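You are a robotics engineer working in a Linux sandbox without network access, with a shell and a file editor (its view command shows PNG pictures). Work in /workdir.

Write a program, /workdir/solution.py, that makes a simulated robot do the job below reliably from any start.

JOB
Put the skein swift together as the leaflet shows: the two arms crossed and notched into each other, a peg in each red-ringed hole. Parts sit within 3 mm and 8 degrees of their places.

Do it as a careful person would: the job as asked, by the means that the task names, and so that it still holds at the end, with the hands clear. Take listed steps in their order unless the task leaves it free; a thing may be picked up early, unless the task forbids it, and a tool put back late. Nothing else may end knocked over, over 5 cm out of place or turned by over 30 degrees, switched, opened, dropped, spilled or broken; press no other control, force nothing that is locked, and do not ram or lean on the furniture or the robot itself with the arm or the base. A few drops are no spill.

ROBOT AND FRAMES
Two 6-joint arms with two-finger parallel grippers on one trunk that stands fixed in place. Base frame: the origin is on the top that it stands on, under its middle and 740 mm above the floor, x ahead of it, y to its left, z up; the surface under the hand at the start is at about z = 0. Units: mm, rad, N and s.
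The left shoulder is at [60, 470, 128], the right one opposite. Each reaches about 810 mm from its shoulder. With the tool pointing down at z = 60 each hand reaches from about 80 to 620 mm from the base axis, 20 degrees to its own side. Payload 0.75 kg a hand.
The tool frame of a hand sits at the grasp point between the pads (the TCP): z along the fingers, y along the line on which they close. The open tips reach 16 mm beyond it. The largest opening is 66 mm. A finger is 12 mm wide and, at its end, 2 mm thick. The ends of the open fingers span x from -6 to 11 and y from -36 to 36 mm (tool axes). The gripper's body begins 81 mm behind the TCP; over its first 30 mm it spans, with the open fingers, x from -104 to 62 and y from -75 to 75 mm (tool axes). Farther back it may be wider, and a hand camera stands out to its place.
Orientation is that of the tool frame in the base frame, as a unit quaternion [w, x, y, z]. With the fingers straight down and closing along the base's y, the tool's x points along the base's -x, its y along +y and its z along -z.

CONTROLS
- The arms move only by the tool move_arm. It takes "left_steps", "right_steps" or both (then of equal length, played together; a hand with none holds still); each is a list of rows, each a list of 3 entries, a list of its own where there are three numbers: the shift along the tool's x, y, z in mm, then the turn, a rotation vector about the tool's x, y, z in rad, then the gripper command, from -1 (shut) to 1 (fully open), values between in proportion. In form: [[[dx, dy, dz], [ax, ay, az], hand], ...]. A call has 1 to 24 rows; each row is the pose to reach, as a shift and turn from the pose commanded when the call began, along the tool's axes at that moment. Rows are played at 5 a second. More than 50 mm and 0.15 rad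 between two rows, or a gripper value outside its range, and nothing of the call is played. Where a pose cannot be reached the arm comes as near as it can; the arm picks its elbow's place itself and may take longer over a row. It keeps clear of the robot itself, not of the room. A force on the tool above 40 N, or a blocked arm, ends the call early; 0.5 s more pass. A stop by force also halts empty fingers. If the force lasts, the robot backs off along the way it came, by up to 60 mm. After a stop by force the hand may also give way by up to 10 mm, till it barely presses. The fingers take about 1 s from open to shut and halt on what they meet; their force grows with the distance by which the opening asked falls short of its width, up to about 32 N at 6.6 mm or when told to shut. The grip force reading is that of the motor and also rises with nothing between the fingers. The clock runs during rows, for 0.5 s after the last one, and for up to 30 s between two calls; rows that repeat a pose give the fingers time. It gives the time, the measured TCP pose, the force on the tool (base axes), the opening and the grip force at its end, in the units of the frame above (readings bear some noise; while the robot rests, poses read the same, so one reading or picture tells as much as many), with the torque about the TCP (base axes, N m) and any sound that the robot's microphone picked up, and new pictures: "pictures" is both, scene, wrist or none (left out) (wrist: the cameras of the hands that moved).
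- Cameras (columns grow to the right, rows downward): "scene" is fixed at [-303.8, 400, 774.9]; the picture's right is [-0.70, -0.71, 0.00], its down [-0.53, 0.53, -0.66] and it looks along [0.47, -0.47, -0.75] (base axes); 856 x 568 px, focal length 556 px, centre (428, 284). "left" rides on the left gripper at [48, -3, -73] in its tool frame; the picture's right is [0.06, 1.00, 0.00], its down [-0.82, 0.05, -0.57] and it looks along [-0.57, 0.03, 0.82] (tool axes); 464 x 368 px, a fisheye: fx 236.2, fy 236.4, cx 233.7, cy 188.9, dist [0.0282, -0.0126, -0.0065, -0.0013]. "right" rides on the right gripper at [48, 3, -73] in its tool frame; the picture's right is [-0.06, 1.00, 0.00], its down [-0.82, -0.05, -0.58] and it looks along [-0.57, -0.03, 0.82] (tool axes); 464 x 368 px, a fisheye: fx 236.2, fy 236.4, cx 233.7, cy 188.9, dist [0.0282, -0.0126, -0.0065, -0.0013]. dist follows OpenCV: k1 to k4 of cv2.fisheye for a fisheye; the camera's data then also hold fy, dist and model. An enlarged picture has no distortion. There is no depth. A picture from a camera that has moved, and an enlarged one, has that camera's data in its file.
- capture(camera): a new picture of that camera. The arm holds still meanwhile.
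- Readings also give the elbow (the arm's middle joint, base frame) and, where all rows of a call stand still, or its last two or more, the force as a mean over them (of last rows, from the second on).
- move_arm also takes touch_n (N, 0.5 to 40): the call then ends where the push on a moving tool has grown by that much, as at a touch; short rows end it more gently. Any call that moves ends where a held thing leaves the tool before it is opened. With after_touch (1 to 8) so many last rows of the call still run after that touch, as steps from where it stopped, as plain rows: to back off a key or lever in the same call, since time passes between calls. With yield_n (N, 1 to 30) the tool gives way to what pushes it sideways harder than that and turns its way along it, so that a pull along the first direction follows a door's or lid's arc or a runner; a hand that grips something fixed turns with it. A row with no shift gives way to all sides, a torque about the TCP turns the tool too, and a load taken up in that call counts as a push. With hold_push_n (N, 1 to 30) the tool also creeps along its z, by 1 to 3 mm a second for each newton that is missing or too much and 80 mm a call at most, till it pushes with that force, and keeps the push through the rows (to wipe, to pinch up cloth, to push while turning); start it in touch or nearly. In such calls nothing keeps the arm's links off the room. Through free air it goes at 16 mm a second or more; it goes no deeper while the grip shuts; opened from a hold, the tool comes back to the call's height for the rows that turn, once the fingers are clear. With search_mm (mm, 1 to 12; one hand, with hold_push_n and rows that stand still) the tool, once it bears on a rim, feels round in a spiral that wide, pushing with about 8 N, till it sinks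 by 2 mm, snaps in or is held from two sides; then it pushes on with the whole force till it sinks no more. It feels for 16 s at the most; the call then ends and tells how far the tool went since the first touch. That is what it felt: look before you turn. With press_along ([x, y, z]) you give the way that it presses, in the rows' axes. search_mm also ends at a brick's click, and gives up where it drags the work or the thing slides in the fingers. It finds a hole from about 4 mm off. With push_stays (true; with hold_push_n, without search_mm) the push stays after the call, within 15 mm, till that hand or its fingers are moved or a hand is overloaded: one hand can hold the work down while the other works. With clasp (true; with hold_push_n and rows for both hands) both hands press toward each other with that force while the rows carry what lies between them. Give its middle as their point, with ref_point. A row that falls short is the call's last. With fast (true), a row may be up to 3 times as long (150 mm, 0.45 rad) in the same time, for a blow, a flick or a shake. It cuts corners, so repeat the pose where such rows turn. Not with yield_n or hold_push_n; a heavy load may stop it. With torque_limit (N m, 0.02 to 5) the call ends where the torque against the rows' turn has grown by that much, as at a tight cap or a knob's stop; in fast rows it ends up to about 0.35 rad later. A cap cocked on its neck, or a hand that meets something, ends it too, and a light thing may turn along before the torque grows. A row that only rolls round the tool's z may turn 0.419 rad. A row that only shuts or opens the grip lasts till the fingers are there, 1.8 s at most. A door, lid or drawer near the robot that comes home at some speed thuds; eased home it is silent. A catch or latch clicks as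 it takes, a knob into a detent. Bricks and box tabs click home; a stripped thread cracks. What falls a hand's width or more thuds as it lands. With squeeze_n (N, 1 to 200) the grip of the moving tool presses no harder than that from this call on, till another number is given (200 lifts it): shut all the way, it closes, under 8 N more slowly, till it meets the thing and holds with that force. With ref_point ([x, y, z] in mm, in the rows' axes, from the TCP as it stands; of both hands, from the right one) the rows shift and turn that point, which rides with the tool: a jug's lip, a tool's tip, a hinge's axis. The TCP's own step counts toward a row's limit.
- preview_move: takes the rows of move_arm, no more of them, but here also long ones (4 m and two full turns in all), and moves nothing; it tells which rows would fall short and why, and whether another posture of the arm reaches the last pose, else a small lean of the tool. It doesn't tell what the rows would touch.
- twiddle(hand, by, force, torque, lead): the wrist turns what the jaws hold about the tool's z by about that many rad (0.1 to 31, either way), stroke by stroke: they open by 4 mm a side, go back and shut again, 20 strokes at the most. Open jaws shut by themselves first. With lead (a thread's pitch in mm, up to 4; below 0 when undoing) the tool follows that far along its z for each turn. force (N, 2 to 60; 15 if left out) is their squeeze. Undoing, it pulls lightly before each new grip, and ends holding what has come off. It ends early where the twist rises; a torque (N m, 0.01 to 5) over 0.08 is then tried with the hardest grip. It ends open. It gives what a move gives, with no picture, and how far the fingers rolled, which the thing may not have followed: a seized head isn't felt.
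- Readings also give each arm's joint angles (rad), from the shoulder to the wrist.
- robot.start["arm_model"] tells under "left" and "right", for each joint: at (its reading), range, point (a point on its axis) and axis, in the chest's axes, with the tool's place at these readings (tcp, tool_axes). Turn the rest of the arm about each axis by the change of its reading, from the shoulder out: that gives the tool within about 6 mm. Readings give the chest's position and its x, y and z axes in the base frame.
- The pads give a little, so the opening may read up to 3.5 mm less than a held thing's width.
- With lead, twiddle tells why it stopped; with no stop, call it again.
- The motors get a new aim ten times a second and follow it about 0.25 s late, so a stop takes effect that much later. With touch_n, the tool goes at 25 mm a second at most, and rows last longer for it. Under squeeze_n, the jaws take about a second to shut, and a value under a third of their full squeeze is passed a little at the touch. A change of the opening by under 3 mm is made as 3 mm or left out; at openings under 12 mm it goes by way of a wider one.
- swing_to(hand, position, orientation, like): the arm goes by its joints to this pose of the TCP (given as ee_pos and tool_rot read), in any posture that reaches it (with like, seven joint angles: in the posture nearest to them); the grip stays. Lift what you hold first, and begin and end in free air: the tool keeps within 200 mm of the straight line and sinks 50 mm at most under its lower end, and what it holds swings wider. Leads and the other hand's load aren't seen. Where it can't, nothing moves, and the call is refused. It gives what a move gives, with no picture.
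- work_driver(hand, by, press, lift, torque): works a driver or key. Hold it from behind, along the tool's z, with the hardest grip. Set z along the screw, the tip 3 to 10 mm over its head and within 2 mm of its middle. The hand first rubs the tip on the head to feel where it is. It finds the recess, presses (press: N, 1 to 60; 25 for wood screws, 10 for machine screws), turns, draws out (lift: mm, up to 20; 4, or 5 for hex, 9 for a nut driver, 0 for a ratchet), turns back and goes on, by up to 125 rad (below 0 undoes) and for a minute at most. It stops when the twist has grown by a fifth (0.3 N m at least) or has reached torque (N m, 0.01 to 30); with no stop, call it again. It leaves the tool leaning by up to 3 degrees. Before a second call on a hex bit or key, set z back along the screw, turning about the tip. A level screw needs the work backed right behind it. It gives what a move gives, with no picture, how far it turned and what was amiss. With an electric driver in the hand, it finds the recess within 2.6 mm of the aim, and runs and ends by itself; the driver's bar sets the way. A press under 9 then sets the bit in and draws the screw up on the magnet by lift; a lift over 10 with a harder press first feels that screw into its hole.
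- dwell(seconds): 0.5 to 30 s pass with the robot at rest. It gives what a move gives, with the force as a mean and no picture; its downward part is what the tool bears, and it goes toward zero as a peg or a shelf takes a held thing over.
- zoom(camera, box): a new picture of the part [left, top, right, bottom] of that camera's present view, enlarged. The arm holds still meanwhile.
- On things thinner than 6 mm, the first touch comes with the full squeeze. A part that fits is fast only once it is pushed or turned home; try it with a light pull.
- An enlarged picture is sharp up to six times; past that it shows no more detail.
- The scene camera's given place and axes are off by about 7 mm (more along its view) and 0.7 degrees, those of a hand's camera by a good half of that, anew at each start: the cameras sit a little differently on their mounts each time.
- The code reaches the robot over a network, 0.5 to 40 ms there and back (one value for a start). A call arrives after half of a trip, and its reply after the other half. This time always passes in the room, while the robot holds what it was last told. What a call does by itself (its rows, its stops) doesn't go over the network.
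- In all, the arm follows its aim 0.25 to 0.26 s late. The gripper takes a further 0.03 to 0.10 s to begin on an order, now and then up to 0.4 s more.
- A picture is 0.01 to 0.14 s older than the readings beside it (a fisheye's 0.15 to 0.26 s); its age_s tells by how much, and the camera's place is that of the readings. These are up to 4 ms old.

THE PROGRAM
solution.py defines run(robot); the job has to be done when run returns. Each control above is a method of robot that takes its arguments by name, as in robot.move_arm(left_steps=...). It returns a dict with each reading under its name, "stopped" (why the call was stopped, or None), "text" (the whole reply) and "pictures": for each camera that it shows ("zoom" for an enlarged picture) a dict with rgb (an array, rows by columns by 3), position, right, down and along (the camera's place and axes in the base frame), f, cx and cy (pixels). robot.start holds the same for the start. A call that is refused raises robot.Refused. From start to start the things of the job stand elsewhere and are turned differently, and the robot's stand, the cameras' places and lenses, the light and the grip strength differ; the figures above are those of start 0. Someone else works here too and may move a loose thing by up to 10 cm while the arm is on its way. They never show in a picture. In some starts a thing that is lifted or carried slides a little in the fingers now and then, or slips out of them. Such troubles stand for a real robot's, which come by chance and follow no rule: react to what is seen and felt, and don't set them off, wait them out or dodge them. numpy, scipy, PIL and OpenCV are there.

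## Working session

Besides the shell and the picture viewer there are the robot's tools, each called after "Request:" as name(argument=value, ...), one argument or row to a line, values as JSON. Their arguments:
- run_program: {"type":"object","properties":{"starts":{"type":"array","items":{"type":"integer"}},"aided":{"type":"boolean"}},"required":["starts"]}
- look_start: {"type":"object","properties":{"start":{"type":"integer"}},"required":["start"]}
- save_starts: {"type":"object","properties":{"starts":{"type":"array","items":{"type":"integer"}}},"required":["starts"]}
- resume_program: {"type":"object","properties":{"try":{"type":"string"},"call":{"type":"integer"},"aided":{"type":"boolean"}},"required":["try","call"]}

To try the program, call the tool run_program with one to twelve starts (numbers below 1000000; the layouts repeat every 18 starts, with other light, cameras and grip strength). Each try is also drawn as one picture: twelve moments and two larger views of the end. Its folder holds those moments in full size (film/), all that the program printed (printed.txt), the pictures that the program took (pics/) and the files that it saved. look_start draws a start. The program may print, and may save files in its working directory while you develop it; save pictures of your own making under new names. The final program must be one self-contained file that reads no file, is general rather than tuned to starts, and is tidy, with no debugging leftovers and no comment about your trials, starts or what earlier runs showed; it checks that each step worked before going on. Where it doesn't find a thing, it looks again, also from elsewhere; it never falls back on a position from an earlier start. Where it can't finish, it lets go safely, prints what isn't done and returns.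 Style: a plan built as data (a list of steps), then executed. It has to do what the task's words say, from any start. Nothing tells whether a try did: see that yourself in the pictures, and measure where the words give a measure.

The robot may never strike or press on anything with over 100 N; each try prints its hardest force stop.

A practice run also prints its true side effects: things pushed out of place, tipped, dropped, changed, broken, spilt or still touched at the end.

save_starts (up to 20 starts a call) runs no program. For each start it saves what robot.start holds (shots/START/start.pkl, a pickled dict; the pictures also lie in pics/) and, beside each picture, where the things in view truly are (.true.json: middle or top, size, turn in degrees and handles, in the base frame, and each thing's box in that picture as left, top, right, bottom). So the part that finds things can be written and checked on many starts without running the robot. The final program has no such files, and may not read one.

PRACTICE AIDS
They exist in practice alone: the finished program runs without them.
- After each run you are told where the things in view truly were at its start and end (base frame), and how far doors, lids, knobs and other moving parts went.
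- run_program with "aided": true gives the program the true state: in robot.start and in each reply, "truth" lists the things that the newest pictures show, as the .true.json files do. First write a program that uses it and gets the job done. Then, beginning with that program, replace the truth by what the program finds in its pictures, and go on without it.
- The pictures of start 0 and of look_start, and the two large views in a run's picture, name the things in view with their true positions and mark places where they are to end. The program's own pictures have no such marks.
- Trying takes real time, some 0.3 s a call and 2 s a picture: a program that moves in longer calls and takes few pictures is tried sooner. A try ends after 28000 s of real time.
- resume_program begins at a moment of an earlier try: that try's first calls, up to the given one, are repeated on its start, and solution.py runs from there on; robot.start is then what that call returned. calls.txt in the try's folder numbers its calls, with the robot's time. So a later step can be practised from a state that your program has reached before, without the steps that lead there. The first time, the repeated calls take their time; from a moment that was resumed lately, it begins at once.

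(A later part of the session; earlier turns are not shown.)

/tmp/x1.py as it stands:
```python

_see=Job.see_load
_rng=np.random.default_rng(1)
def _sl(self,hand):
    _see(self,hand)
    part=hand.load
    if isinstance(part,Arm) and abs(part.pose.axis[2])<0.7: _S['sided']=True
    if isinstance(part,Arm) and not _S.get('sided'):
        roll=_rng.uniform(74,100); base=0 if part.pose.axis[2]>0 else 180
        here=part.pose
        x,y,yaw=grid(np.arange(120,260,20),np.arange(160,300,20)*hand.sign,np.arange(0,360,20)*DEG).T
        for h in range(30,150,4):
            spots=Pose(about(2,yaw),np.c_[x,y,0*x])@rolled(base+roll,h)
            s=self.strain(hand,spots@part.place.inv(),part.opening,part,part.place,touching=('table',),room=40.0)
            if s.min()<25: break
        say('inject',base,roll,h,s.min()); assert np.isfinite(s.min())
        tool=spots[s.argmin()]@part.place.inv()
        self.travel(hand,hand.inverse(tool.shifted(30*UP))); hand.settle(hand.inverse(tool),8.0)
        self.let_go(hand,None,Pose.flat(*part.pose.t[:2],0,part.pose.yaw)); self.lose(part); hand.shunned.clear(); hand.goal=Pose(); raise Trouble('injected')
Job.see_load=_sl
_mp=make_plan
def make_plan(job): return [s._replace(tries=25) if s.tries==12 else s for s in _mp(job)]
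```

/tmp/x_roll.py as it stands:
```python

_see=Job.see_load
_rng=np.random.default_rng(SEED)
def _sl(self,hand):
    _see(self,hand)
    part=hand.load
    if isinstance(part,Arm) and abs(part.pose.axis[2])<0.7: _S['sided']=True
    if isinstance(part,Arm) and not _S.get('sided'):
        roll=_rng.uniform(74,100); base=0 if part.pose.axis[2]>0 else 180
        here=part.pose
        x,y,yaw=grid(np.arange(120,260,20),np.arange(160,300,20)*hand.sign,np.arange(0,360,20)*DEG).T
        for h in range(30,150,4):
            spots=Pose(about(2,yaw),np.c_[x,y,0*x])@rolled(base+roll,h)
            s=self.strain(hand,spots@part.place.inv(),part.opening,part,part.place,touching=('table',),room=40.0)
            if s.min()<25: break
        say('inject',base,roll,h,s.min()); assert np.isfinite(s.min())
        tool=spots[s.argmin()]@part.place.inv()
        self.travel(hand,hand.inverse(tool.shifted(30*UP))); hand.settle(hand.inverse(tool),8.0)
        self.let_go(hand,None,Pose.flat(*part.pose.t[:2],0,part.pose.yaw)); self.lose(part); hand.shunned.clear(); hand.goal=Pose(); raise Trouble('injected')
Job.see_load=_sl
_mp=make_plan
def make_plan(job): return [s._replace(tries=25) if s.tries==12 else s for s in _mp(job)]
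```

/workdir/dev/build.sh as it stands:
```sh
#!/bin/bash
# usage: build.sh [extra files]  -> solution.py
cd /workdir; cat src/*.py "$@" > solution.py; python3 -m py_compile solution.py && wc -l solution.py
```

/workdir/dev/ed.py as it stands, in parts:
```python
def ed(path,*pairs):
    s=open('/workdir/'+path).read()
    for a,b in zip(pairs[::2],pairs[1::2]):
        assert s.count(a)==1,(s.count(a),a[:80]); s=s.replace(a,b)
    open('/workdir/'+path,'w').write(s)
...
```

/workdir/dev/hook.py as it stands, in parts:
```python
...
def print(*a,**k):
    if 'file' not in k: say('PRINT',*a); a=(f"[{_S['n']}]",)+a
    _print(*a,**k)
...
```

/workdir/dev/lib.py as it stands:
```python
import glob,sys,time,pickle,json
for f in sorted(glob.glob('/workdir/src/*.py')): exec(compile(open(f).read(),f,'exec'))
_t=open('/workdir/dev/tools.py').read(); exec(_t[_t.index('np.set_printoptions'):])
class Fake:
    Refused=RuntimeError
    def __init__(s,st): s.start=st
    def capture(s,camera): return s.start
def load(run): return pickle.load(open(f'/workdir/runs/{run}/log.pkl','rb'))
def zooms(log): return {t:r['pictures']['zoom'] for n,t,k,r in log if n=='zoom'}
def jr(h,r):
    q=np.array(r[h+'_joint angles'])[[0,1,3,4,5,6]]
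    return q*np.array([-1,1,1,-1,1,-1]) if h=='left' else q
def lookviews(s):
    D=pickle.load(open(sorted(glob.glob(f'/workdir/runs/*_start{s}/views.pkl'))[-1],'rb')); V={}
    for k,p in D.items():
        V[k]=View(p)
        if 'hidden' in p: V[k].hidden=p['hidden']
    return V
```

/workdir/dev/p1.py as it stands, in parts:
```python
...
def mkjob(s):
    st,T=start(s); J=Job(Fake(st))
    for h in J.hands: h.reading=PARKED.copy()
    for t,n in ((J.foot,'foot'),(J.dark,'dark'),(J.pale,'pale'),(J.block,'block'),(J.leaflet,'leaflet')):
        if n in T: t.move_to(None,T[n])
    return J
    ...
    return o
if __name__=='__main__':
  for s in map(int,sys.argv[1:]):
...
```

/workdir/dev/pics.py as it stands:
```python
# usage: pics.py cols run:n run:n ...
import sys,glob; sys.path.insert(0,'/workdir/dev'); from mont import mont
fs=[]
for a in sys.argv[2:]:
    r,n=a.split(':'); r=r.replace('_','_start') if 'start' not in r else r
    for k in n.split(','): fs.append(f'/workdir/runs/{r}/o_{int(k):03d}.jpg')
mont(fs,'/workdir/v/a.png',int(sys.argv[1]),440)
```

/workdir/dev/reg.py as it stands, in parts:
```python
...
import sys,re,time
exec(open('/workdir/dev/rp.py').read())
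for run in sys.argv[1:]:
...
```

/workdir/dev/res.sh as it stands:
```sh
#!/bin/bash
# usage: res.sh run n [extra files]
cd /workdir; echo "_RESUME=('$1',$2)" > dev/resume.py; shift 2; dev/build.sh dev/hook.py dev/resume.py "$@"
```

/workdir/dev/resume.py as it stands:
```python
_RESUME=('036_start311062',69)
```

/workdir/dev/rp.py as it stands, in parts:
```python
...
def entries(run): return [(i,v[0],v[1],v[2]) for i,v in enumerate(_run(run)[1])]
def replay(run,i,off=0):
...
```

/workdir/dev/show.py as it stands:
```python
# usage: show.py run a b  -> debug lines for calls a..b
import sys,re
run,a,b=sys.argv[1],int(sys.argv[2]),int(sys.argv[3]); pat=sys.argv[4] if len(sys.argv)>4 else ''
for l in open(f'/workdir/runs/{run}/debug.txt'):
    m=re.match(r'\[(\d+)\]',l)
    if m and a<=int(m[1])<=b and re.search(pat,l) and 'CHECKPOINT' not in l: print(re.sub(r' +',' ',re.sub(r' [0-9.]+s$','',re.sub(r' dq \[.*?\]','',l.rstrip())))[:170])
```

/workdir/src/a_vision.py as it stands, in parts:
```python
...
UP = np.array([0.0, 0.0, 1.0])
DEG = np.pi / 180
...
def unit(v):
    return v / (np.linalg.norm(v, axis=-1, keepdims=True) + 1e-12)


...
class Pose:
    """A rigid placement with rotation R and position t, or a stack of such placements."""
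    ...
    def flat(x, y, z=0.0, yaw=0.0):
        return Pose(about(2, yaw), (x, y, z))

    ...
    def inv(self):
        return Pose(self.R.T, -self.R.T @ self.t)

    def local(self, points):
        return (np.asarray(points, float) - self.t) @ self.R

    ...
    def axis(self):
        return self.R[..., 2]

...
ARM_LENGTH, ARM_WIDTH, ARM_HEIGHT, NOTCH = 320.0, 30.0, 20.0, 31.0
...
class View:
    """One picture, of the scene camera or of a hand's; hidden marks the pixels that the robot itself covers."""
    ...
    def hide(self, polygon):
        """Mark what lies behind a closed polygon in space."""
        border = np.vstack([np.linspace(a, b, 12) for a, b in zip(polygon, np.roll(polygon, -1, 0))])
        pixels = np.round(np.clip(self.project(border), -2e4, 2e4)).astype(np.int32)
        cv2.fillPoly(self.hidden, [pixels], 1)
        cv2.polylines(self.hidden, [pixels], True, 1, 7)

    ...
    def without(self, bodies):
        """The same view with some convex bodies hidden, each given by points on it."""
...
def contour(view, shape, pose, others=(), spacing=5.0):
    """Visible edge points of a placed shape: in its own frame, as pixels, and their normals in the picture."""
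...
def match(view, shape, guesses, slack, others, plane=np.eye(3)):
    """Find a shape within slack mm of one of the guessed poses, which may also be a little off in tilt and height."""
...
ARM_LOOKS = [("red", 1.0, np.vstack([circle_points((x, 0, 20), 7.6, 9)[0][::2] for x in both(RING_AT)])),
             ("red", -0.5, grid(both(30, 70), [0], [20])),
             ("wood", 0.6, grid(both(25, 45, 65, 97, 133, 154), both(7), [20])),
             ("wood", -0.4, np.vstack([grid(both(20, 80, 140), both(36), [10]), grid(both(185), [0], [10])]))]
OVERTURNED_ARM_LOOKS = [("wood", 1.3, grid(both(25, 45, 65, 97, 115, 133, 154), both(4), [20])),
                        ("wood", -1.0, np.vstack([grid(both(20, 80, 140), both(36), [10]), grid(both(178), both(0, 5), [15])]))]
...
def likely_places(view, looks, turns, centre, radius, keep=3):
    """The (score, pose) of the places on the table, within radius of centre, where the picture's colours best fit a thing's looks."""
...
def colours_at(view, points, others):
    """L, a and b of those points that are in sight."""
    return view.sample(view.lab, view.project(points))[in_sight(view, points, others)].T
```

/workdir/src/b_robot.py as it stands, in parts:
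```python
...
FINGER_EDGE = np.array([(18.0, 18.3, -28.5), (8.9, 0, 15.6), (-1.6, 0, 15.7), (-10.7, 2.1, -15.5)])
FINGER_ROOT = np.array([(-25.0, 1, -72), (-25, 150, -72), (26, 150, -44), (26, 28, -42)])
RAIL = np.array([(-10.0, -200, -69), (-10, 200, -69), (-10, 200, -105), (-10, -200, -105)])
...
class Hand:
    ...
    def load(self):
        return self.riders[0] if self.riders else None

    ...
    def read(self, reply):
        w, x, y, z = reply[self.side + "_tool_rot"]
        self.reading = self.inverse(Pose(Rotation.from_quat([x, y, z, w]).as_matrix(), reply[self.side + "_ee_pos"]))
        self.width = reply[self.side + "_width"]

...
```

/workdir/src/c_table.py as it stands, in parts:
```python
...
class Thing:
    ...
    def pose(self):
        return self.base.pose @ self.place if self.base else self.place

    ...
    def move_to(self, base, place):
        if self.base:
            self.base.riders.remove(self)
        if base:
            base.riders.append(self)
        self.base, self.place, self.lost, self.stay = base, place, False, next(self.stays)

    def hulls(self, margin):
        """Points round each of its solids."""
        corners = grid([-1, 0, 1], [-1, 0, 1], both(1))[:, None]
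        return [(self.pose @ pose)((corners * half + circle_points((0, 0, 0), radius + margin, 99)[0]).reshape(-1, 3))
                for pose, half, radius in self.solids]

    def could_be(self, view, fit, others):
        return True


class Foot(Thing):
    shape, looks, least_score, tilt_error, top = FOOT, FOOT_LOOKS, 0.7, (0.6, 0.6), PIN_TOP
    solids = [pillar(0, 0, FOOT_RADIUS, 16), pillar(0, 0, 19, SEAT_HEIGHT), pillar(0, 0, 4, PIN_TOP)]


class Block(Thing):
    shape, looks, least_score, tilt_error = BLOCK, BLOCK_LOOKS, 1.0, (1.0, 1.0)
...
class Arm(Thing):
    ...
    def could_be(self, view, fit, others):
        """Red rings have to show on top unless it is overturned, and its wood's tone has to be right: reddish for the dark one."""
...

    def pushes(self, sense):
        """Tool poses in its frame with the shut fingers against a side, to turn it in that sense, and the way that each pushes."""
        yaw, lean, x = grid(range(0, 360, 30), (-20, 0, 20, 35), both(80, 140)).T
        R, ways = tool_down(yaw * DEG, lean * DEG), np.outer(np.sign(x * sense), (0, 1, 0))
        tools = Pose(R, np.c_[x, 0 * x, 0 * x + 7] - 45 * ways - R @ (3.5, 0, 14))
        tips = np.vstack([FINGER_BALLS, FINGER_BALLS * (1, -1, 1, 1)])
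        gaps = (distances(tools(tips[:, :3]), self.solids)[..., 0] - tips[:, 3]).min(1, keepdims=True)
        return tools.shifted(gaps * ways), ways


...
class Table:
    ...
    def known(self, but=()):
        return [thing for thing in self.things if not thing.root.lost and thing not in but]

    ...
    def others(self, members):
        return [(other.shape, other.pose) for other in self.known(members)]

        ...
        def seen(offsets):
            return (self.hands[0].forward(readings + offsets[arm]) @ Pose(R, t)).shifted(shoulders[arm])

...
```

```bash
cd /workdir && python3 dev/show.py 040_start311062 82 127 | cut -c1-190 | grep -v "move \|stir\|learn\|route" | head -50; python3 dev/show.py 040_start311062 148 160 | cut -c1-170
```

```text
[82] track5 pale arm ok s0.96 n278 e0.39 [143.9 307.5 44.7] yaw11.6 ax[-0.3 0.2] d[-0.1 -0.4 0.3]
[82] see_load left pale arm hold [36.8 -0.1 21.1] yaw-179.5 ax[-11.8 0. ]
[82] inject 0 87.30736224220668 82 19.114198201573984
[88] grip left (48.0,) width 47.9
[90] PRINT notch the pale arm into the dark one: injected
[91] grip left (48.0,) width 47.9
[94] search pale arm FAIL 
[94] search_overturned pale arm FAIL s0.10 n61 e15.68 
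[95] search pale arm FAIL 
[98] search pale arm FAIL 
[98] search_overturned pale arm FAIL s0.54 n122 e4.15 
[100] search pale arm FAIL 
[100] search_overturned pale arm ok s0.96 n134 e1.33 [104.4 261.1 19.7] yaw175.1 ax[-0.3 -1.9] 
[100] seek pale arm True
[100] best_turn 0 from 128
[100] choose left pale arm seat None pick 0.2 total -1.0 lean 180 at [-35.5 -0. -1.5]
[102] spot pale arm ok s0.89 n158 e0.61 [105.2 260.7 19.9] yaw175.1 ax[-0.1 -0.1] d[ 0.8 -0.5 0.2]
[102] track pale arm ok s0.89 n158 e0.61 [105.2 260.7 19.9] yaw175.1 ax[-0.1 -0.1] d[-0. -0. -0.]
[106] track pale arm ok s0.74 n200 e0.20 [104.7 260.8 19.8] yaw175.2 ax[-0.5 -0. ] d[-0.6 0.1 -0.1]
[108] track pale arm ok s0.72 n174 e0.18 [104.6 260.9 20. ] yaw175.0 ax[-0.5 -0.1] d[-0.1 0.1 0.2]
[110] track5 pale arm ok s0.69 n176 e0.18 [104.6 260.9 20.1] yaw174.9 ax[-0.6 -0.3] d[0.1 0. 0.1]
[111] grip left (0.0,) width 29.7
[114] track5 pale arm ok s0.65 n159 e0.20 [104.1 260.7 65.3] yaw175.2 ax[-0.7 -0.4] d[-0.1 -0.2 -0.3]
[114] see_load left pale arm hold [-36.4 -0.2 -2.3] yaw0.0 ax[-0. 0.1]
[114] inject 180 98.71205610447431 102 18.53672395375859
[120] SOUND ["left hand out of reach, approached as far as the arm can: row 4 (row 4: the arm would meet the robot's body; short by 6.0 mm and 0.0 rad)"]
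[120] PRINT notch the pale arm into the dark one: the left arm cannot get there
[121] grip left (0.0,) width 31.1
[125] choose left pale arm seat None pick 0.0 total -1.0 lean -180 at [-36.4 -0.2 -2.3]
[126] track5 pale arm ok s0.78 n65 e0.41 [126.4 253.4 226.7] yaw-68.2 ax[53. 21.8] d[ -1.5 -14.1 5.7]
[126] see_load left pale arm hold [-49.8 -2.8 10.8] yaw4.2 ax[10.1 1.5]
[126] PRINT notch the pale arm into the dark one: there is no room to lay down the pale arm
[127] grip left (0.0,) width 30.1
[127] PRINT notch the pale arm into the dark one: no hand can fetch the part and bring it to its place
[148] grip left (0.0,) width 30.4
[148] PRINT get clear: there is no room to lay down the pale arm
[148] PRINT notch the pale arm into the dark one: no hand can fetch the part and bring it to its place
[149] grip left (0.0,) width 30.4
[149] PRINT get clear: there is no room to lay down the pale arm
[149] PRINT lay down the pale arm: there is no room to lay down the pale arm
[150] move left tcp [119.1 305.7 157.4] err [-0.1 4.5 0.3] F [3.7, -19.0, 9.7] w 35.0
[151] grip left (48.0,) width 46.9
[152] move left tcp [ 82. 317.9 150. ] err [-3.3 11.4 -1.8] F [4.9, 4.9, -0.1] w 46.5
[153] move left tcp [ 45.1 316.1 147.8] err [-3.9 9.8 -1.7] F [5.5, 4.3, -0.1] w 46.5
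[153] route left 3 -> [ 0. -0.1 1.3 0. 2. 0. ]
[155] move left tcp [126.6 333.9 406.9] err [-16.1 12.2 4.3] F [-1.4, -0.3, -7.6] w 49.0
[156] move left tcp [148.9 368.6 401.2] err [-14.2 9.9 1.2] F [-1.0, -0.6, 3.4] w 49.0
[157] move left tcp [332.4 468.5 361.1] err [-4.3 -1.5 4.4] F [-6.4, -0.6, -7.1] w 49.0
[157] PRINT Not done: notch the pale arm into the dark one; put peg 1 of 4 in a red-ringed hole; put peg 2 of 4 in a red-ringed hole; put peg 3 of 4 in a red-ringed hole;
[157] PRINT robot time 293.6 cpu 26
```

```bash
cd /workdir && sed -i 's/roll=_rng.uniform(74,100)/roll=_ROLLS.pop(0)/; s/^_rng=.*/_ROLLS=SEED/; s/if s.min()<25/if s.min()<32/' /tmp/x_roll.py && sed 's/SEED/[78,80,76,82,79,77,81]/' /tmp/x_roll.py > /tmp/x1.py; dev/res.sh 036_start311062 69 /tmp/x1.py
```

```text
1966 solution.py
```

Request:
resume_program(
  try="036_start311062",
  call=69,
)

```text
start 311062: the program ran to its end; ended at 323 s after 72 calls; force stops 1, the hardest at 61 N; side effects: none; picture: runs/041_start311062/film.png
truly, at the start (base frame, mm): swift foot middle [182.0, -71.0, 38.0], turned -53.0 degrees; dark arm middle [129.0, 177.0, 10.0], turned 12.0 degrees; pale arm middle [148.0, 309.0, 10.0], turned 13.0 degrees; swift peg middle [155.0, -254.0, 54.0], turned -72.0 degrees; swift peg middle [221.0, -232.0, 54.0], turned -72.0 degrees; swift peg middle [173.0, -311.0, 54.0], turned -72.0 degrees; swift peg middle [240.0, -289.0, 54.0], turned -72.0 degrees; peg block middle [197.0, -272.0, 12.0], turned -72.0 degrees; swift leaflet middle [527.0, -58.0, 133.0], turned -89.0 degrees
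truly, at the end (base frame, mm): swift foot middle [182.0, -71.0, 38.0], turned -53.0 degrees; dark arm middle [182.0, -70.0, 52.0], turned 130.0 degrees; pale arm middle [139.0, 288.0, 10.0], turned 74.0 degrees; swift peg middle [155.0, -254.0, 54.0], turned -72.0 degrees; swift peg middle [221.0, -232.0, 54.0], turned -72.0 degrees; swift peg middle [173.0, -311.0, 54.0], turned -72.0 degrees; swift peg middle [240.0, -289.0, 54.0], turned -72.0 degrees; peg block middle [197.0, -272.0, 12.0], turned -72.0 degrees
 tool passed its limit at 61 N (the readings are from after the stop); the commanded pose is now the measured one
[112] notch the pale arm into the dark one: no hand can fetch the part and bring it to its place
[115] notch the pale arm into the dark one: no hand can fetch the part and bring it to its place
[118] notch the pale arm into the dark one: no hand can fetch the part and bring it to its place
[121] notch the pale arm into the dark one: no hand can fetch the part and bring it to its place
[122] notch the pale arm into the dark one: no hand can fetch the part and bring it to its place
[123] notch the pale arm into the dark one: no hand can fetch the part and bring it to its place
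[124] notch the pale arm into the dark one: no hand can fetch the part and bring it to its place
[125] notch the pale arm into the dark one: no hand can fetch the part and bring it to its place
[126] notch the pale arm into the dark one: no hand can fetch the part and bring it to its place
[127] notch the pale arm into the dark one: no hand can fetch the part and bring it to its place
[128] notch the pale arm into the dark one: no hand can fetch the part and bring it to its place
[129] notch the pale arm into the dark one: no hand can fetch the part and bring it to its place
[130] notch the pale arm into the dark one: no hand can fetch the part and bring it to its place
[131] notch the pale arm into the dark one: no hand can fetch the part and bring it to its place
[132] notch the pale arm into the dark one: no hand can fetch the part and bring it to its place
[133] notch the pale arm into the dark one: no hand can fetch the part and bring it to its place
[134] notch the pale arm into the dark one: no hand can fetch the part and bring it to its place
[135] notch the pale arm into the dark one: no hand can fetch the part and bring it to its place
[136] notch the pale arm into the dark one: no hand can fetch the part and bring it to its place
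[137] notch the pale arm into the dark one: no hand can fetch the part and bring it to its place
[138] notch the pale arm into the dark one: no hand can fetch the part and bring it to its place
[139] notch the pale arm into the dark one: no hand can fetch the part and bring it to its place
[141] Not done: notch the pale arm into the dark one; put peg 1 of 4 in a red-ringed hole; put peg 2 of 4 in a red-ringed hole; put peg 3 of 4 in a red-ringed hole; put peg 4 of 4 in a red-ringed hole; look over the swift
[141] robot time 323.3 cpu 91
```

```bash
cd /workdir && python3 dev/show.py 041_start311062 80 116 | cut -c1-170 | grep -v "stir\|learn\|route\|track" | head -70
```

```text
[80] move left tcp [177.2 313.7 65.6] err [-1. -0.5 -0.2] F [2.4, 0.5, 3.7] w 29.7
[81] see_load left pale arm hold [35.1 -0.2 20.9] yaw-179.7 ax[-12. -0.]
[81] inject 0 78 62 14.930206197432039
[82] move left tcp [208. 298.4 89.8] err [ 1.3 -2. -0.3] F [-5.8, 4.0, -3.0] w 29.7
[83] move left tcp [168.1 310.8 113.7] err [ 1. -1.7 0.4] F [-7.1, 3.5, -0.3] w 29.7
[84] move left tcp [158.8 311.2 111. ] err [ 2.1 -1.5 0.2] F [2.0, -0.7, 1.2] w 29.7
[85] move left tcp [158. 311.3 81.7] err [ 1.3 -1.4 0.8] F [3.2, -1.4, 3.9] w 29.7
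[86] move left tcp [157.8 312.1 80.9] err [ 0.3 -0.2 -0.5] F [2.7, -1.2, 0.7] w 29.7
[87] grip left (48.0,) width 47.9
[88] move left tcp [193.5 313.8 87.9] err [ 1.5 -0.3 0.5] F [-7.2, 1.7, 1.8] w 47.6
[89] move left tcp [228.8 314.9 95.3] err [ 1.1 -0.6 0.1] F [-8.2, 2.4, 1.3] w 47.6
[89] PRINT notch the pale arm into the dark one: injected
[90] grip left (48.0,) width 47.6
[91] move left tcp [229.4 314. 117.6] err [ 0.5 -0.9 0.3] F [-0.2, 0.3, -6.8] w 47.6
[92] move left tcp [230. 313.3 140.9] err [ 0.6 -0.8 1.3] F [-0.6, 0.4, -5.6] w 47.6
[93] search pale arm FAIL 
[93] search_overturned pale arm FAIL 
[94] search pale arm FAIL 
[96] move left tcp [134.3 279.2 161.1] err [-1.1 2.2 -0.1] F [3.0, -7.4, 3.6] w 47.6
[97] search pale arm FAIL 
[97] search_overturned pale arm ok s0.65 n116 e2.22 [151.2 321.1 17.2] yaw-107.1 ax[-54.8 16.8] 
[97] seek pale arm True
[97] best_turn 0 from 128
[97] choose left pale arm seat None pick 0.1 total -1.0 lean 0 at [35.5 16.5 10. ]
[98] move left tcp [132. 298.2 106.5] err [-0.3 2.2 0.7] F [0.7, -4.5, 2.4] w 47.6
[99] spot pale arm ok s0.75 n287 e2.94 [152.3 267. 1.7] yaw-106.2 ax[-54.7 16.8] d[ 1.1 -54.1 -15.5]
[99] PRINT notch the pale arm into the dark one: the pale arm is not where it was
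[100] grip left (48.0,) width 47.6
[101] move left tcp [132.5 301.9 127.4] err [ 0.5 3.6 -1.2] F [1.1, 0.0, -6.4] w 47.6
[102] move left tcp [130.6 304.6 148.6] err [-1.8 2.7 -0.8] F [-0.2, -0.5, -5.2] w 47.6
[102] best_turn 0 from 128
[102] choose left pale arm seat None pick 0.7 total -1.0 lean 0 at [35.5 16.5 10. ]
[103] move left tcp [122.3 223.5 73.4] err [ 0.1 4.8 -3.2] F [0.3, 6.8, 1.0] w 47.6
[104] spot pale arm ok s0.62 n171 e4.08 [151.9 266.4 -5.3] yaw-104.9 ax[-54.3 16.7] d[-0.3 -0.6 -7. ]
[105] move left tcp [127.8 235.2 19.9] err [0.8 4.1 0.7] F [-1.8, -2.6, 21.1] w 47.9
[106] move left tcp [127.8 235.1 19.9] err [1.1 3.5 0.9] F [-1.3, 4.5, 25.4] w 47.9
[107] move left tcp [127.9 234.9 19.8] err [1. 3.5 0.8] F [-2.6, 4.4, 28.8] w 47.9
[109] STOPPED stopped in row 3 (left hand): the force on the tool passed its limit at 61 N (the readings are from after the stop); the commanded pose is now the measured 
[109] PRINT notch the pale arm into the dark one: stopped in row 3 (left hand): the force on the tool passed its limit at 61 N (the readings are from after the stop); the
[110] grip left (48.0,) width 47.6
[111] move left tcp [124.7 235.9 42.7] err [-2.4 1.5 0.5] F [0.0, 0.0, -6.4] w 47.6
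[112] move left tcp [122.3 237.2 65.2] err [-2.4 1.3 0.5] F [0.0, 1.1, -7.1] w 47.6
[112] best_turn 0 from 128
[112] PRINT notch the pale arm into the dark one: no hand can fetch the part and bring it to its place
[113] grip left (48.0,) width 47.6
[114] move left tcp [119.4 238.9 87.6] err [-2.9 1.7 0.4] F [0.6, 0.2, -6.8] w 47.6
[115] move left tcp [116.6 240.2 110.2] err [-2.8 1.3 0.6] F [-0.5, -1.3, -5.8] w 47.6
[115] best_turn 0 from 128
[115] PRINT notch the pale arm into the dark one: no hand can fetch the part and bring it to its place
[116] grip left (48.0,) width 47.6
```

```bash
cd /workdir && python3 dev/pics.py 3 041_start311062:93,94,97,99,104 ; ls -t v | head -3
```

```text
a.png
k1.npy
b.png
```

View /workdir/v/a.png

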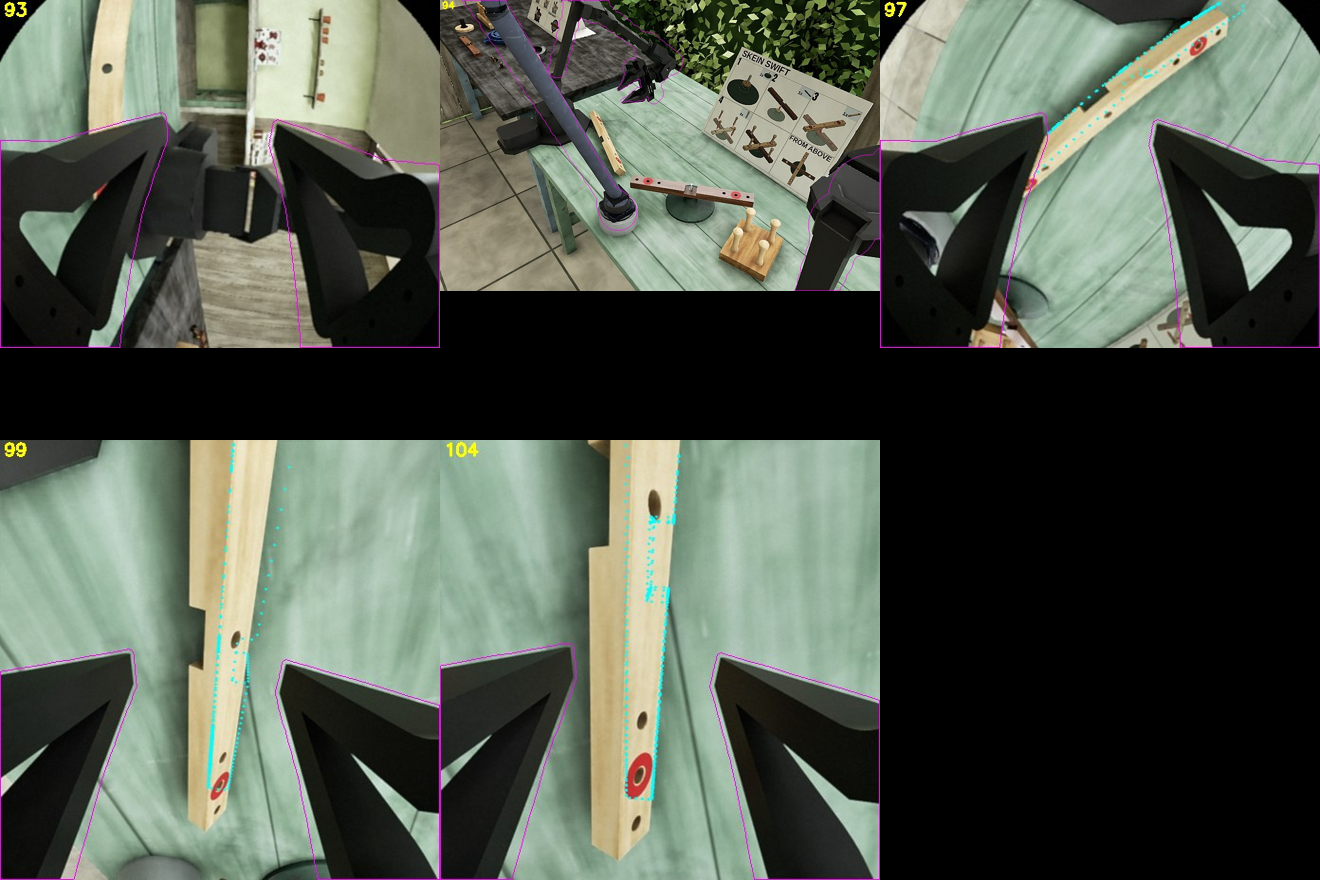

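```bash
cd /workdir && cat /tmp/o1.py; cat dev/rp.py | head -40
```

```text
exec(open('/workdir/dev/p1.py').read().split("if __name__")[0])
from PIL import Image
R='/workdir/runs/035_start311062/pics/'
for f in sorted(glob.glob(R+'*_left.png')+glob.glob(R+'*_right.png')):
    n=int(f.split('/')[-1][:3])
    if not 100<n<145: continue
    J=mkjob(4); d=json.load(open(f[:-3]+'json')); d['rgb']=np.array(Image.open(f).convert('RGB')); h=J.hands['right' in f]; v=View(d,h)
    tool=v.pose@h.mount.inv(); v.hide(tool(RAIL))
    for side in (1,-1): v.hide(tool((np.vstack([FINGER_EDGE, FINGER_ROOT]) + (0, (48 if 'left' in f else 66) / 2, 0)) * (1, side, 1)))
    J.dark.move_to(J.foot,Pose.flat(0,0,42,129*DEG-J.foot.pose.yaw)); b=J.pale; b.lost=True
    rest=v.without([x for o in J.known([b]) for x in o.hulls(3)]); sc,g=likely_places(rest,OVERTURNED_ARM_LOOKS,b.turns,b.pose.t,220.)[0]
    S=[match(v,b.shape,g@b.wobble@l,20,J.others([b])) for l in b.lies]
    t0=time.time(); ok=J.search_overturned(v,b)
    print(n,f"score {sc:.2f}",g.t[:2],[f"{s.support:.2f}/{s.count}" for s in S],ok,(b.pose((0,0,10)).round(),b.pose.axis.round(2)) if ok else '',f"{time.time()-t0:.1f}s")
    if ok and n<110: print('   ',plan(J))
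exec(open('/workdir/dev/lib.py').read())
import io
from PIL import Image
_cache={}
def _run(run):
    if run not in _cache: _cache[run]=(*load(run),pickle.load(open(f'/workdir/runs/{run}/ck.pkl','rb'))[0])
    return _cache[run]
def _loads(b,robot):
    class U(pickle.Unpickler):
        def persistent_load(s,p): return globals()[p[1]] if p[0]=='cls' else robot if p[0]=='robot' else View(robot.start['pictures'][p[1]])
        def find_class(s,m,n): return globals()[n] if n in globals() and not m.startswith('numpy') else super().find_class(m,n)
    J=U(io.BytesIO(b)).load()
    for t in (J.dark,J.pale): t.shape=ARMS[t.tone]
    return J
def picture(run,n,off=0):
    calls=[i+1 for i,c in enumerate(_run(run)[0]) if c[0] in('zoom','capture')]; files=[f for f in sorted(glob.glob(f'/workdir/runs/{run}/pics/*.png'),key=lambda f:int(f.split('/')[-1].split('_')[0])) if '/000_' not in f]
    f=files[len(files)-len(calls)+calls.index(n-off)]; d=json.load(open(f[:-3]+'json')); d['rgb']=np.array(Image.open(f).convert('RGB')); return d
def entries(run): return [(i,v[0],v[1],v[2]) for i,v in enumerate(_run(run)[1])]
def replay(run,i,off=0):
    log,views,st=_run(run); n,name,tn,R,t,b=views[i]; J=_loads(b,Fake(st)); k=log[n-1-off][1]; p=picture(run,n,off)
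    thing=[x for x in J.things if x.name==tn][0]
    if k['camera']=='scene':
        v=View(p); v.hide_balls(np.linspace((0, 0, 30), (-230, 0, 780), 40), np.r_[48, 45, 40, np.full(37, 26)])
        for h in J.hands: v.hide_balls(*h.balls(h.q,h.width))
    else:
        h=J.hands[k['camera']=='right']; v=View(p,h); v.pose=Pose(R,t); tool=v.pose@h.mount.inv(); v.hide(tool(RAIL))
        for side in (1,-1): v.hide(tool((np.vstack([FINGER_EDGE, FINGER_ROOT]) + (0, h.width / 2, 0)) * (1, side, 1)))
    v.pose=Pose(R,t)
    return J,v,thing
def ckpt(run,n):
    st,cks=pickle.load(open(f'/workdir/runs/{run}/ck.pkl','rb')); return _loads(cks[max(k for k in cks if k<=n)],Fake(st))
def row(x): return ' '.join(f"{v:4.1f}" if v<60 else '   -' for v in x)
def outlook(J):
    poses={J.foot:upright(J.foot.pose)@Pose.flat(0,0,0,HEADINGS)}; I=np.arange(-18,19)
    print('    ',' '.join(f"{5*i:4d}" for i in I))
    for seat in J.seats:
        goals=poses[seat.parts[0]]=poses[seat.base]@(seat.part or seat).place
        if not seat.part: print(f'seat',row(np.min([np.full(72,100.)]+[J.total_strain(w,seat,goals)+10*(w.part.base is None) for w in J.pickings(seat.parts)],0)[I]))
    print('turn',row(J.turning_strain(poses[J.dark])[0][36+I])); print('both',row(J.turning_strain(poses[J.dark],poses[J.pale])[0][36+I]))
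def explain(J,hand,tool,*carry,touching=()):
```

```bash
cd /workdir && cat > /tmp/o2.py <<'EOF'
exec(open('/workdir/dev/p1.py').read().split("if __name__")[0])
exec(open('/workdir/dev/rp.py').read())
def cases():
    R='/workdir/runs/035_start311062/pics/'
    for f in sorted(glob.glob(R+'*_left.png')+glob.glob(R+'*_right.png')):
        n=int(f.split('/')[-1][:3])
        if not 100<n<145: continue
        J=mkjob(4); d=json.load(open(f[:-3]+'json')); d['rgb']=np.array(Image.open(f).convert('RGB')); h=J.hands['right' in f]; v=View(d,h)
        tool=v.pose@h.mount.inv(); v.hide(tool(RAIL))
        for side in (1,-1): v.hide(tool((np.vstack([FINGER_EDGE, FINGER_ROOT]) + (0, (48 if 'left' in f else 66) / 2, 0)) * (1, side, 1)))
        J.dark.move_to(J.foot,Pose.flat(0,0,42,129*DEG-J.foot.pose.yaw)); J.pale.lost=True
        yield f'035:{n}',J,v,J.pale
    for run in ('037','038','039','040','041'):
        run+='_start311062'; seen=set()
        for i,n,name,tn in entries(run):
            if tn=='pale arm' and n not in seen and (name in('search_overturned','spot') or name=='search'):
                seen.add(n); J,v,b=replay(run,i)
                if v.hand and b.base is None: b.lost=True; yield f'{run[:3]}:{n}',J,v,b
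if __name__=='__main__':
  for tag,J,v,b in cases():
    rest=v.without([x for o in J.known([b]) for x in o.hulls(3)]); sc,g=likely_places(rest,OVERTURNED_ARM_LOOKS,b.turns,b.pose.t,220.)[0]
    if sc<0.6: print(tag,f'score {sc:.2f}'); continue
    t0=time.time(); S=[match(v,b.shape,g@b.wobble@l,60,J.others([b]),g.R*(1,0.3,1)) for l in b.lies]
    best=max(S,key=lambda s:s.support)
    print(tag,f"score {sc:.2f}",g.t[:2],[f"{s.support:.2f}/{s.count}" for s in S],best.pose((0,0,10)).round(),best.pose.axis.round(1),b.could_be(v,best,J.others([b])),f"{time.time()-t0:.1f}s")
EOF
dev/build.sh >/dev/null; python3 /tmp/o2.py 2>&1 | tail -50
```

```text
035:103 score 0.92 [245. 360.] ['0.30/210', '0.75/245', '0.54/136', '0.51/119'] [195. 345.  24.] [ 0.3 -1.  -0.1] True 1.0s
035:106 score 1.28 [165. 340.] ['0.26/246', '0.89/112', '0.98/110', '0.59/116'] [157. 334.  18.] [-0.3  1.   0. ] True 0.9s
035:109 score 0.83 [155. 315.] ['0.48/116', '0.80/242', '0.87/115', '0.62/109'] [163. 319.  22.] [-0.3  1.  -0. ] True 0.9s
035:111 score 1.30 [170. 335.] ['0.32/207', '0.65/255', '0.78/107', '0.60/95'] [164. 336.  16.] [-0.3  0.9  0. ] True 1.0s
035:116 score 0.64 [255. 405.] ['0.29/260', '0.32/199', '0.49/109', '0.39/89'] [262. 400.  12.] [-0.5  0.9  0. ] True 0.9s
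035:120 score 0.41
035:125 score 0.47
035:130 score 0.37
035:134 score 1.30 [130. 345.] ['0.49/270', '0.49/270', '0.97/120', '0.68/120'] [125. 334.  17.] [-0.4  0.9  0.1] True 1.0s
035:139 score 0.31
035:143 score 0.16
Traceback (most recent call last):
  File "/tmp/o2.py", line 20, in <module>
    for tag,J,v,b in cases():
                     ~~~~~^^
  File "/tmp/o2.py", line 17, in cases
    seen.add(n); J,v,b=replay(run,i)
                       ~~~~~~^^^^^^^
  File "<string>", line 20, in replay
  File "<string>", line 17, in picture
ValueError: 72 is not in list
```

```bash
cd /workdir && cat dev/ed.py && python3 - <<'EOF'
exec(open('dev/ed.py').read())
import re
p='src/c_table.py'; s=open(p).read()
a=s.index('    def could_be(self, view, fit, others):\n        """Red rings'); b=s.index('    def pushes(self, sense)')
s=s[:a]+'''    def could_be(self, view, fit, others):
        """Red rings have to show on its top and not on its underside, and its wood's tone has to be right: reddish for the dark one."""
        facing = unit(fit.pose.local(view.eye) - ARM_HEIGHT / 2 * UP)[2]
        level = fit.pose @ max(self.lies, key=lambda lie: lie.R[2] @ fit.pose.R[2]).inv()
        _, redness, _ = colours_at(view, fit.pose(ARM_LOOKS[0][2] * (1, 1, facing > 0)), others)
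        _, a, b = colours_at(view, level(ARM_LOOKS[2][2]), others)
        ringed, dark = 2 * np.sum(redness > 24) >= len(redness), 2 * np.sum(a > 0.45 * b - 2.5) > len(a)
        return (ringed == (facing > 0) or abs(facing) < 0.2) and dark == (self.tone == "dark")

'''+s[b:]
open(p,'w').write(s)
EOF
sed -i 's/replay(run,i)/replay(run,i,69)/' /tmp/o2.py; dev/build.sh >/dev/null; python3 /tmp/o2.py 2>&1 | tail -50
```

```text
def ed(path,*pairs):
    s=open('/workdir/'+path).read()
    for a,b in zip(pairs[::2],pairs[1::2]):
        assert s.count(a)==1,(s.count(a),a[:80]); s=s.replace(a,b)
    open('/workdir/'+path,'w').write(s)
def between(path,a,b,new):
    s=open('/workdir/'+path).read(); assert s.count(a)==1,(s.count(a),a); i=s.index(a); j=s.index(b,i+len(a)); open('/workdir/'+path,'w').write(s[:i]+new+s[j:])
035:103 score 0.92 [245. 360.] ['0.30/210', '0.75/245', '0.54/136', '0.51/119'] [195. 345.  24.] [ 0.3 -1.  -0.1] True 1.0s
035:106 score 1.28 [165. 340.] ['0.26/246', '0.89/112', '0.98/110', '0.59/116'] [157. 334.  18.] [-0.3  1.   0. ] True 0.9s
035:109 score 0.83 [155. 315.] ['0.48/116', '0.80/242', '0.87/115', '0.62/109'] [163. 319.  22.] [-0.3  1.  -0. ] True 0.9s
035:111 score 1.30 [170. 335.] ['0.32/207', '0.65/255', '0.78/107', '0.60/95'] [164. 336.  16.] [-0.3  0.9  0. ] True 1.0s
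035:116 score 0.64 [255. 405.] ['0.29/260', '0.32/199', '0.49/109', '0.39/89'] [262. 400.  12.] [-0.5  0.9  0. ] True 0.9s
035:120 score 0.41
035:125 score 0.47
035:130 score 0.37
035:134 score 1.30 [130. 345.] ['0.49/270', '0.49/270', '0.97/120', '0.68/120'] [125. 334.  17.] [-0.4  0.9  0.1] True 1.0s
035:139 score 0.31
035:143 score 0.16
037:72 score 0.80 [235. 325.] ['0.49/211', '0.48/109', '0.53/116', '0.58/117'] [260. 332.  10.] [ 0. -0. -1.] True 0.9s
037:90 score 0.65 [155. 255.] ['0.49/173', '0.26/184', '0.18/103', '0.56/93'] [138. 258.   9.] [ 0.  0. -1.] True 0.9s
037:95 score 1.13 [ 70. 250.] ['0.96/282', '0.51/150', '0.85/307', '0.74/143'] [ 70. 247.   9.] [-0. -0.  1.] True 1.1s
037:97 score 0.89 [-25. 245.] ['0.44/202', '0.38/283', '0.52/154', '0.58/119'] [-26. 235.  10.] [ 0.  0. -1.] True 0.9s
038:72 score 0.81 [235. 325.] ['0.49/211', '0.48/109', '0.36/116', '0.62/117'] [253. 330.  10.] [ 0. -0. -1.] True 0.8s
038:85 score 0.88 [150. 310.] ['0.96/159', '0.46/81', '0.49/98', '0.66/88'] [149. 306.   9.] [0. 0. 1.] True 0.8s
038:88 score 0.96 [ 30. 275.] ['0.44/252', '0.25/97', '0.32/111', '0.57/127'] [ 41. 278.  10.] [-0. -0. -1.] True 0.9s
038:107 score 0.51
038:110 score 1.30 [135. 330.] ['0.98/242', '0.46/97', '0.57/108', '0.73/98'] [140. 327.   9.] [-0. -0.  1.] True 0.9s
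038:112 score 0.84 [140. 330.] ['1.00/179', '0.83/207', '0.47/99', '0.62/112'] [139. 327.  10.] [0. 0. 1.] True 0.8s
039:72 score 0.82 [235. 325.] ['0.49/210', '0.47/110', '0.30/162', '0.61/117'] [245. 329.  10.] [ 0. -0. -1.] True 0.8s
039:98 score 0.81 [370. 285.] ['0.16/189', '0.10/90', '0.14/166', '0.15/86'] [356. 275.   7.] [0. 0. 1.] False 0.9s
039:101 score 0.93 [225. 320.] ['0.34/189', '0.49/106', '0.78/203', '0.55/99'] [196. 270.  16.] [-0.8  0.5 -0.3] True 1.0s
039:103 score 0.56
039:105 score 1.30 [185. 255.] ['0.44/261', '0.72/119', '0.91/275', '0.99/119'] [189. 253.  11.] [ 0. -0. -1.] True 1.1s
039:107 score 0.77 [190. 245.] ['0.36/224', '0.55/152', '0.49/126', '0.85/158'] [189. 252.  10.] [ 0.  0. -1.] True 0.9s
039:129 score 0.99 [ 30. 290.] ['0.44/241', '0.70/301', '0.55/191', '0.64/182'] [ 85. 313.  24.] [ 0.5 -0.9  0. ] True 0.9s
039:136 score 0.97 [ 15. 280.] ['0.29/272', '0.24/102', '0.31/126', '0.47/100'] [-15. 262.  11.] [-0. -0. -1.] True 1.0s
039:139 score 1.30 [115. 330.] ['0.33/248', '0.49/105', '0.44/93', '0.96/106'] [110. 335.   9.] [ 0. -0. -1.] True 1.0s
040:72 score 0.82 [235. 325.] ['0.49/211', '0.50/108', '0.30/161', '0.60/116'] [253. 330.  10.] [ 0. -0. -1.] True 0.9s
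040:94 score 0.89 [-90. 220.] ['0.04/147', '0.02/168', '0.04/51', '0.12/57'] [-122.  191.   13.] [-0.  0. -1.] True 0.9s
040:98 score 0.93 [ -5. 265.] ['0.35/248', '0.55/113', '0.46/274', '0.66/105'] [ 53. 264.  10.] [ 0.  -0.1 -1. ] True 1.0s
040:100 score 0.93 [ 95. 260.] ['0.51/198', '0.83/205', '0.66/126', '0.96/134'] [104. 261.  10.] [-0. -0. -1.] True 1.0s
040:102 score 0.76 [135. 260.] ['0.40/225', '0.31/151', '0.53/158', '0.89/158'] [105. 261.  10.] [-0. -0. -1.] True 0.8s
041:72 score 0.82 [235. 325.] ['0.49/211', '0.48/109', '0.31/162', '0.61/115'] [253. 330.  10.] [ 0. -0. -1.] True 0.8s
041:93 score 0.60 [175. 350.] ['0.20/130', '0.41/102', '0.54/61', '0.57/47'] [143. 362.   6.] [ 0.  0. -1.] True 0.8s
041:97 score 1.08 [145. 310.] ['0.37/208', '0.72/107', '0.83/176', '0.63/123'] [121. 256.  19.] [-1.   0.3 -0. ] True 1.0s
041:99 score 0.97 [115. 225.] ['0.41/227', '0.60/183', '0.54/125', '0.58/144'] [130. 288.  16.] [ 1.  -0.3 -0. ] True 0.9s
041:104 score 0.74 [105. 175.] ['0.31/216', '0.44/98', '0.49/102', '0.49/125'] [113. 189.  18.] [-1.   0.3 -0. ] True 0.8s
```

```bash
cd /workdir && cat > /tmp/o3.py <<'EOF'
__name__='x'
exec(open('/tmp/o2.py').read())
ims=[]
for tag,J,v,b in cases():
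    if tag not in sys.argv[1:]: continue
    rest=v.without([x for o in J.known([b]) for x in o.hulls(3)]); sc,g=likely_places(rest,OVERTURNED_ARM_LOOKS,b.turns,b.pose.t,220.)[0]
    S=[match(v,b.shape,g@b.wobble@l,60,J.others([b]),g.R*(1,0.3,1)) for l in b.lies]
    best=max(S,key=lambda s:s.support); im=cv2.resize(v.rgb[...,::-1],None,fx=1.5,fy=1.5)
    for u,w in contour(v,b.shape,best.pose,J.others([b]))[1]: cv2.circle(im,(int(u*1.5),int(w*1.5)),1,(255,255,0),-1)
    print(tag,'facing',unit(best.pose.local(v.eye)-10*UP)[2],'eye',v.eye)
    ims.append(cv2.resize(im,(696,552)))
cv2.imwrite('/workdir/v/a.png',np.vstack([np.hstack(ims[:2]),np.hstack(ims[2:4])]))
EOF
python3 /tmp/o3.py 035:103 039:101 041:97 041:99
```

```text
035:103 facing 0.0549623043580617 eye [150.5 305.3 199.6]
039:101 facing 0.05425404673163665 eye [142.59 321.21 240.67]
041:97 facing 0.04401233149458194 eye [120.94 300.11 239.24]
041:99 facing -0.06036714427906934 eye [143.53 341.84 175.05]
```

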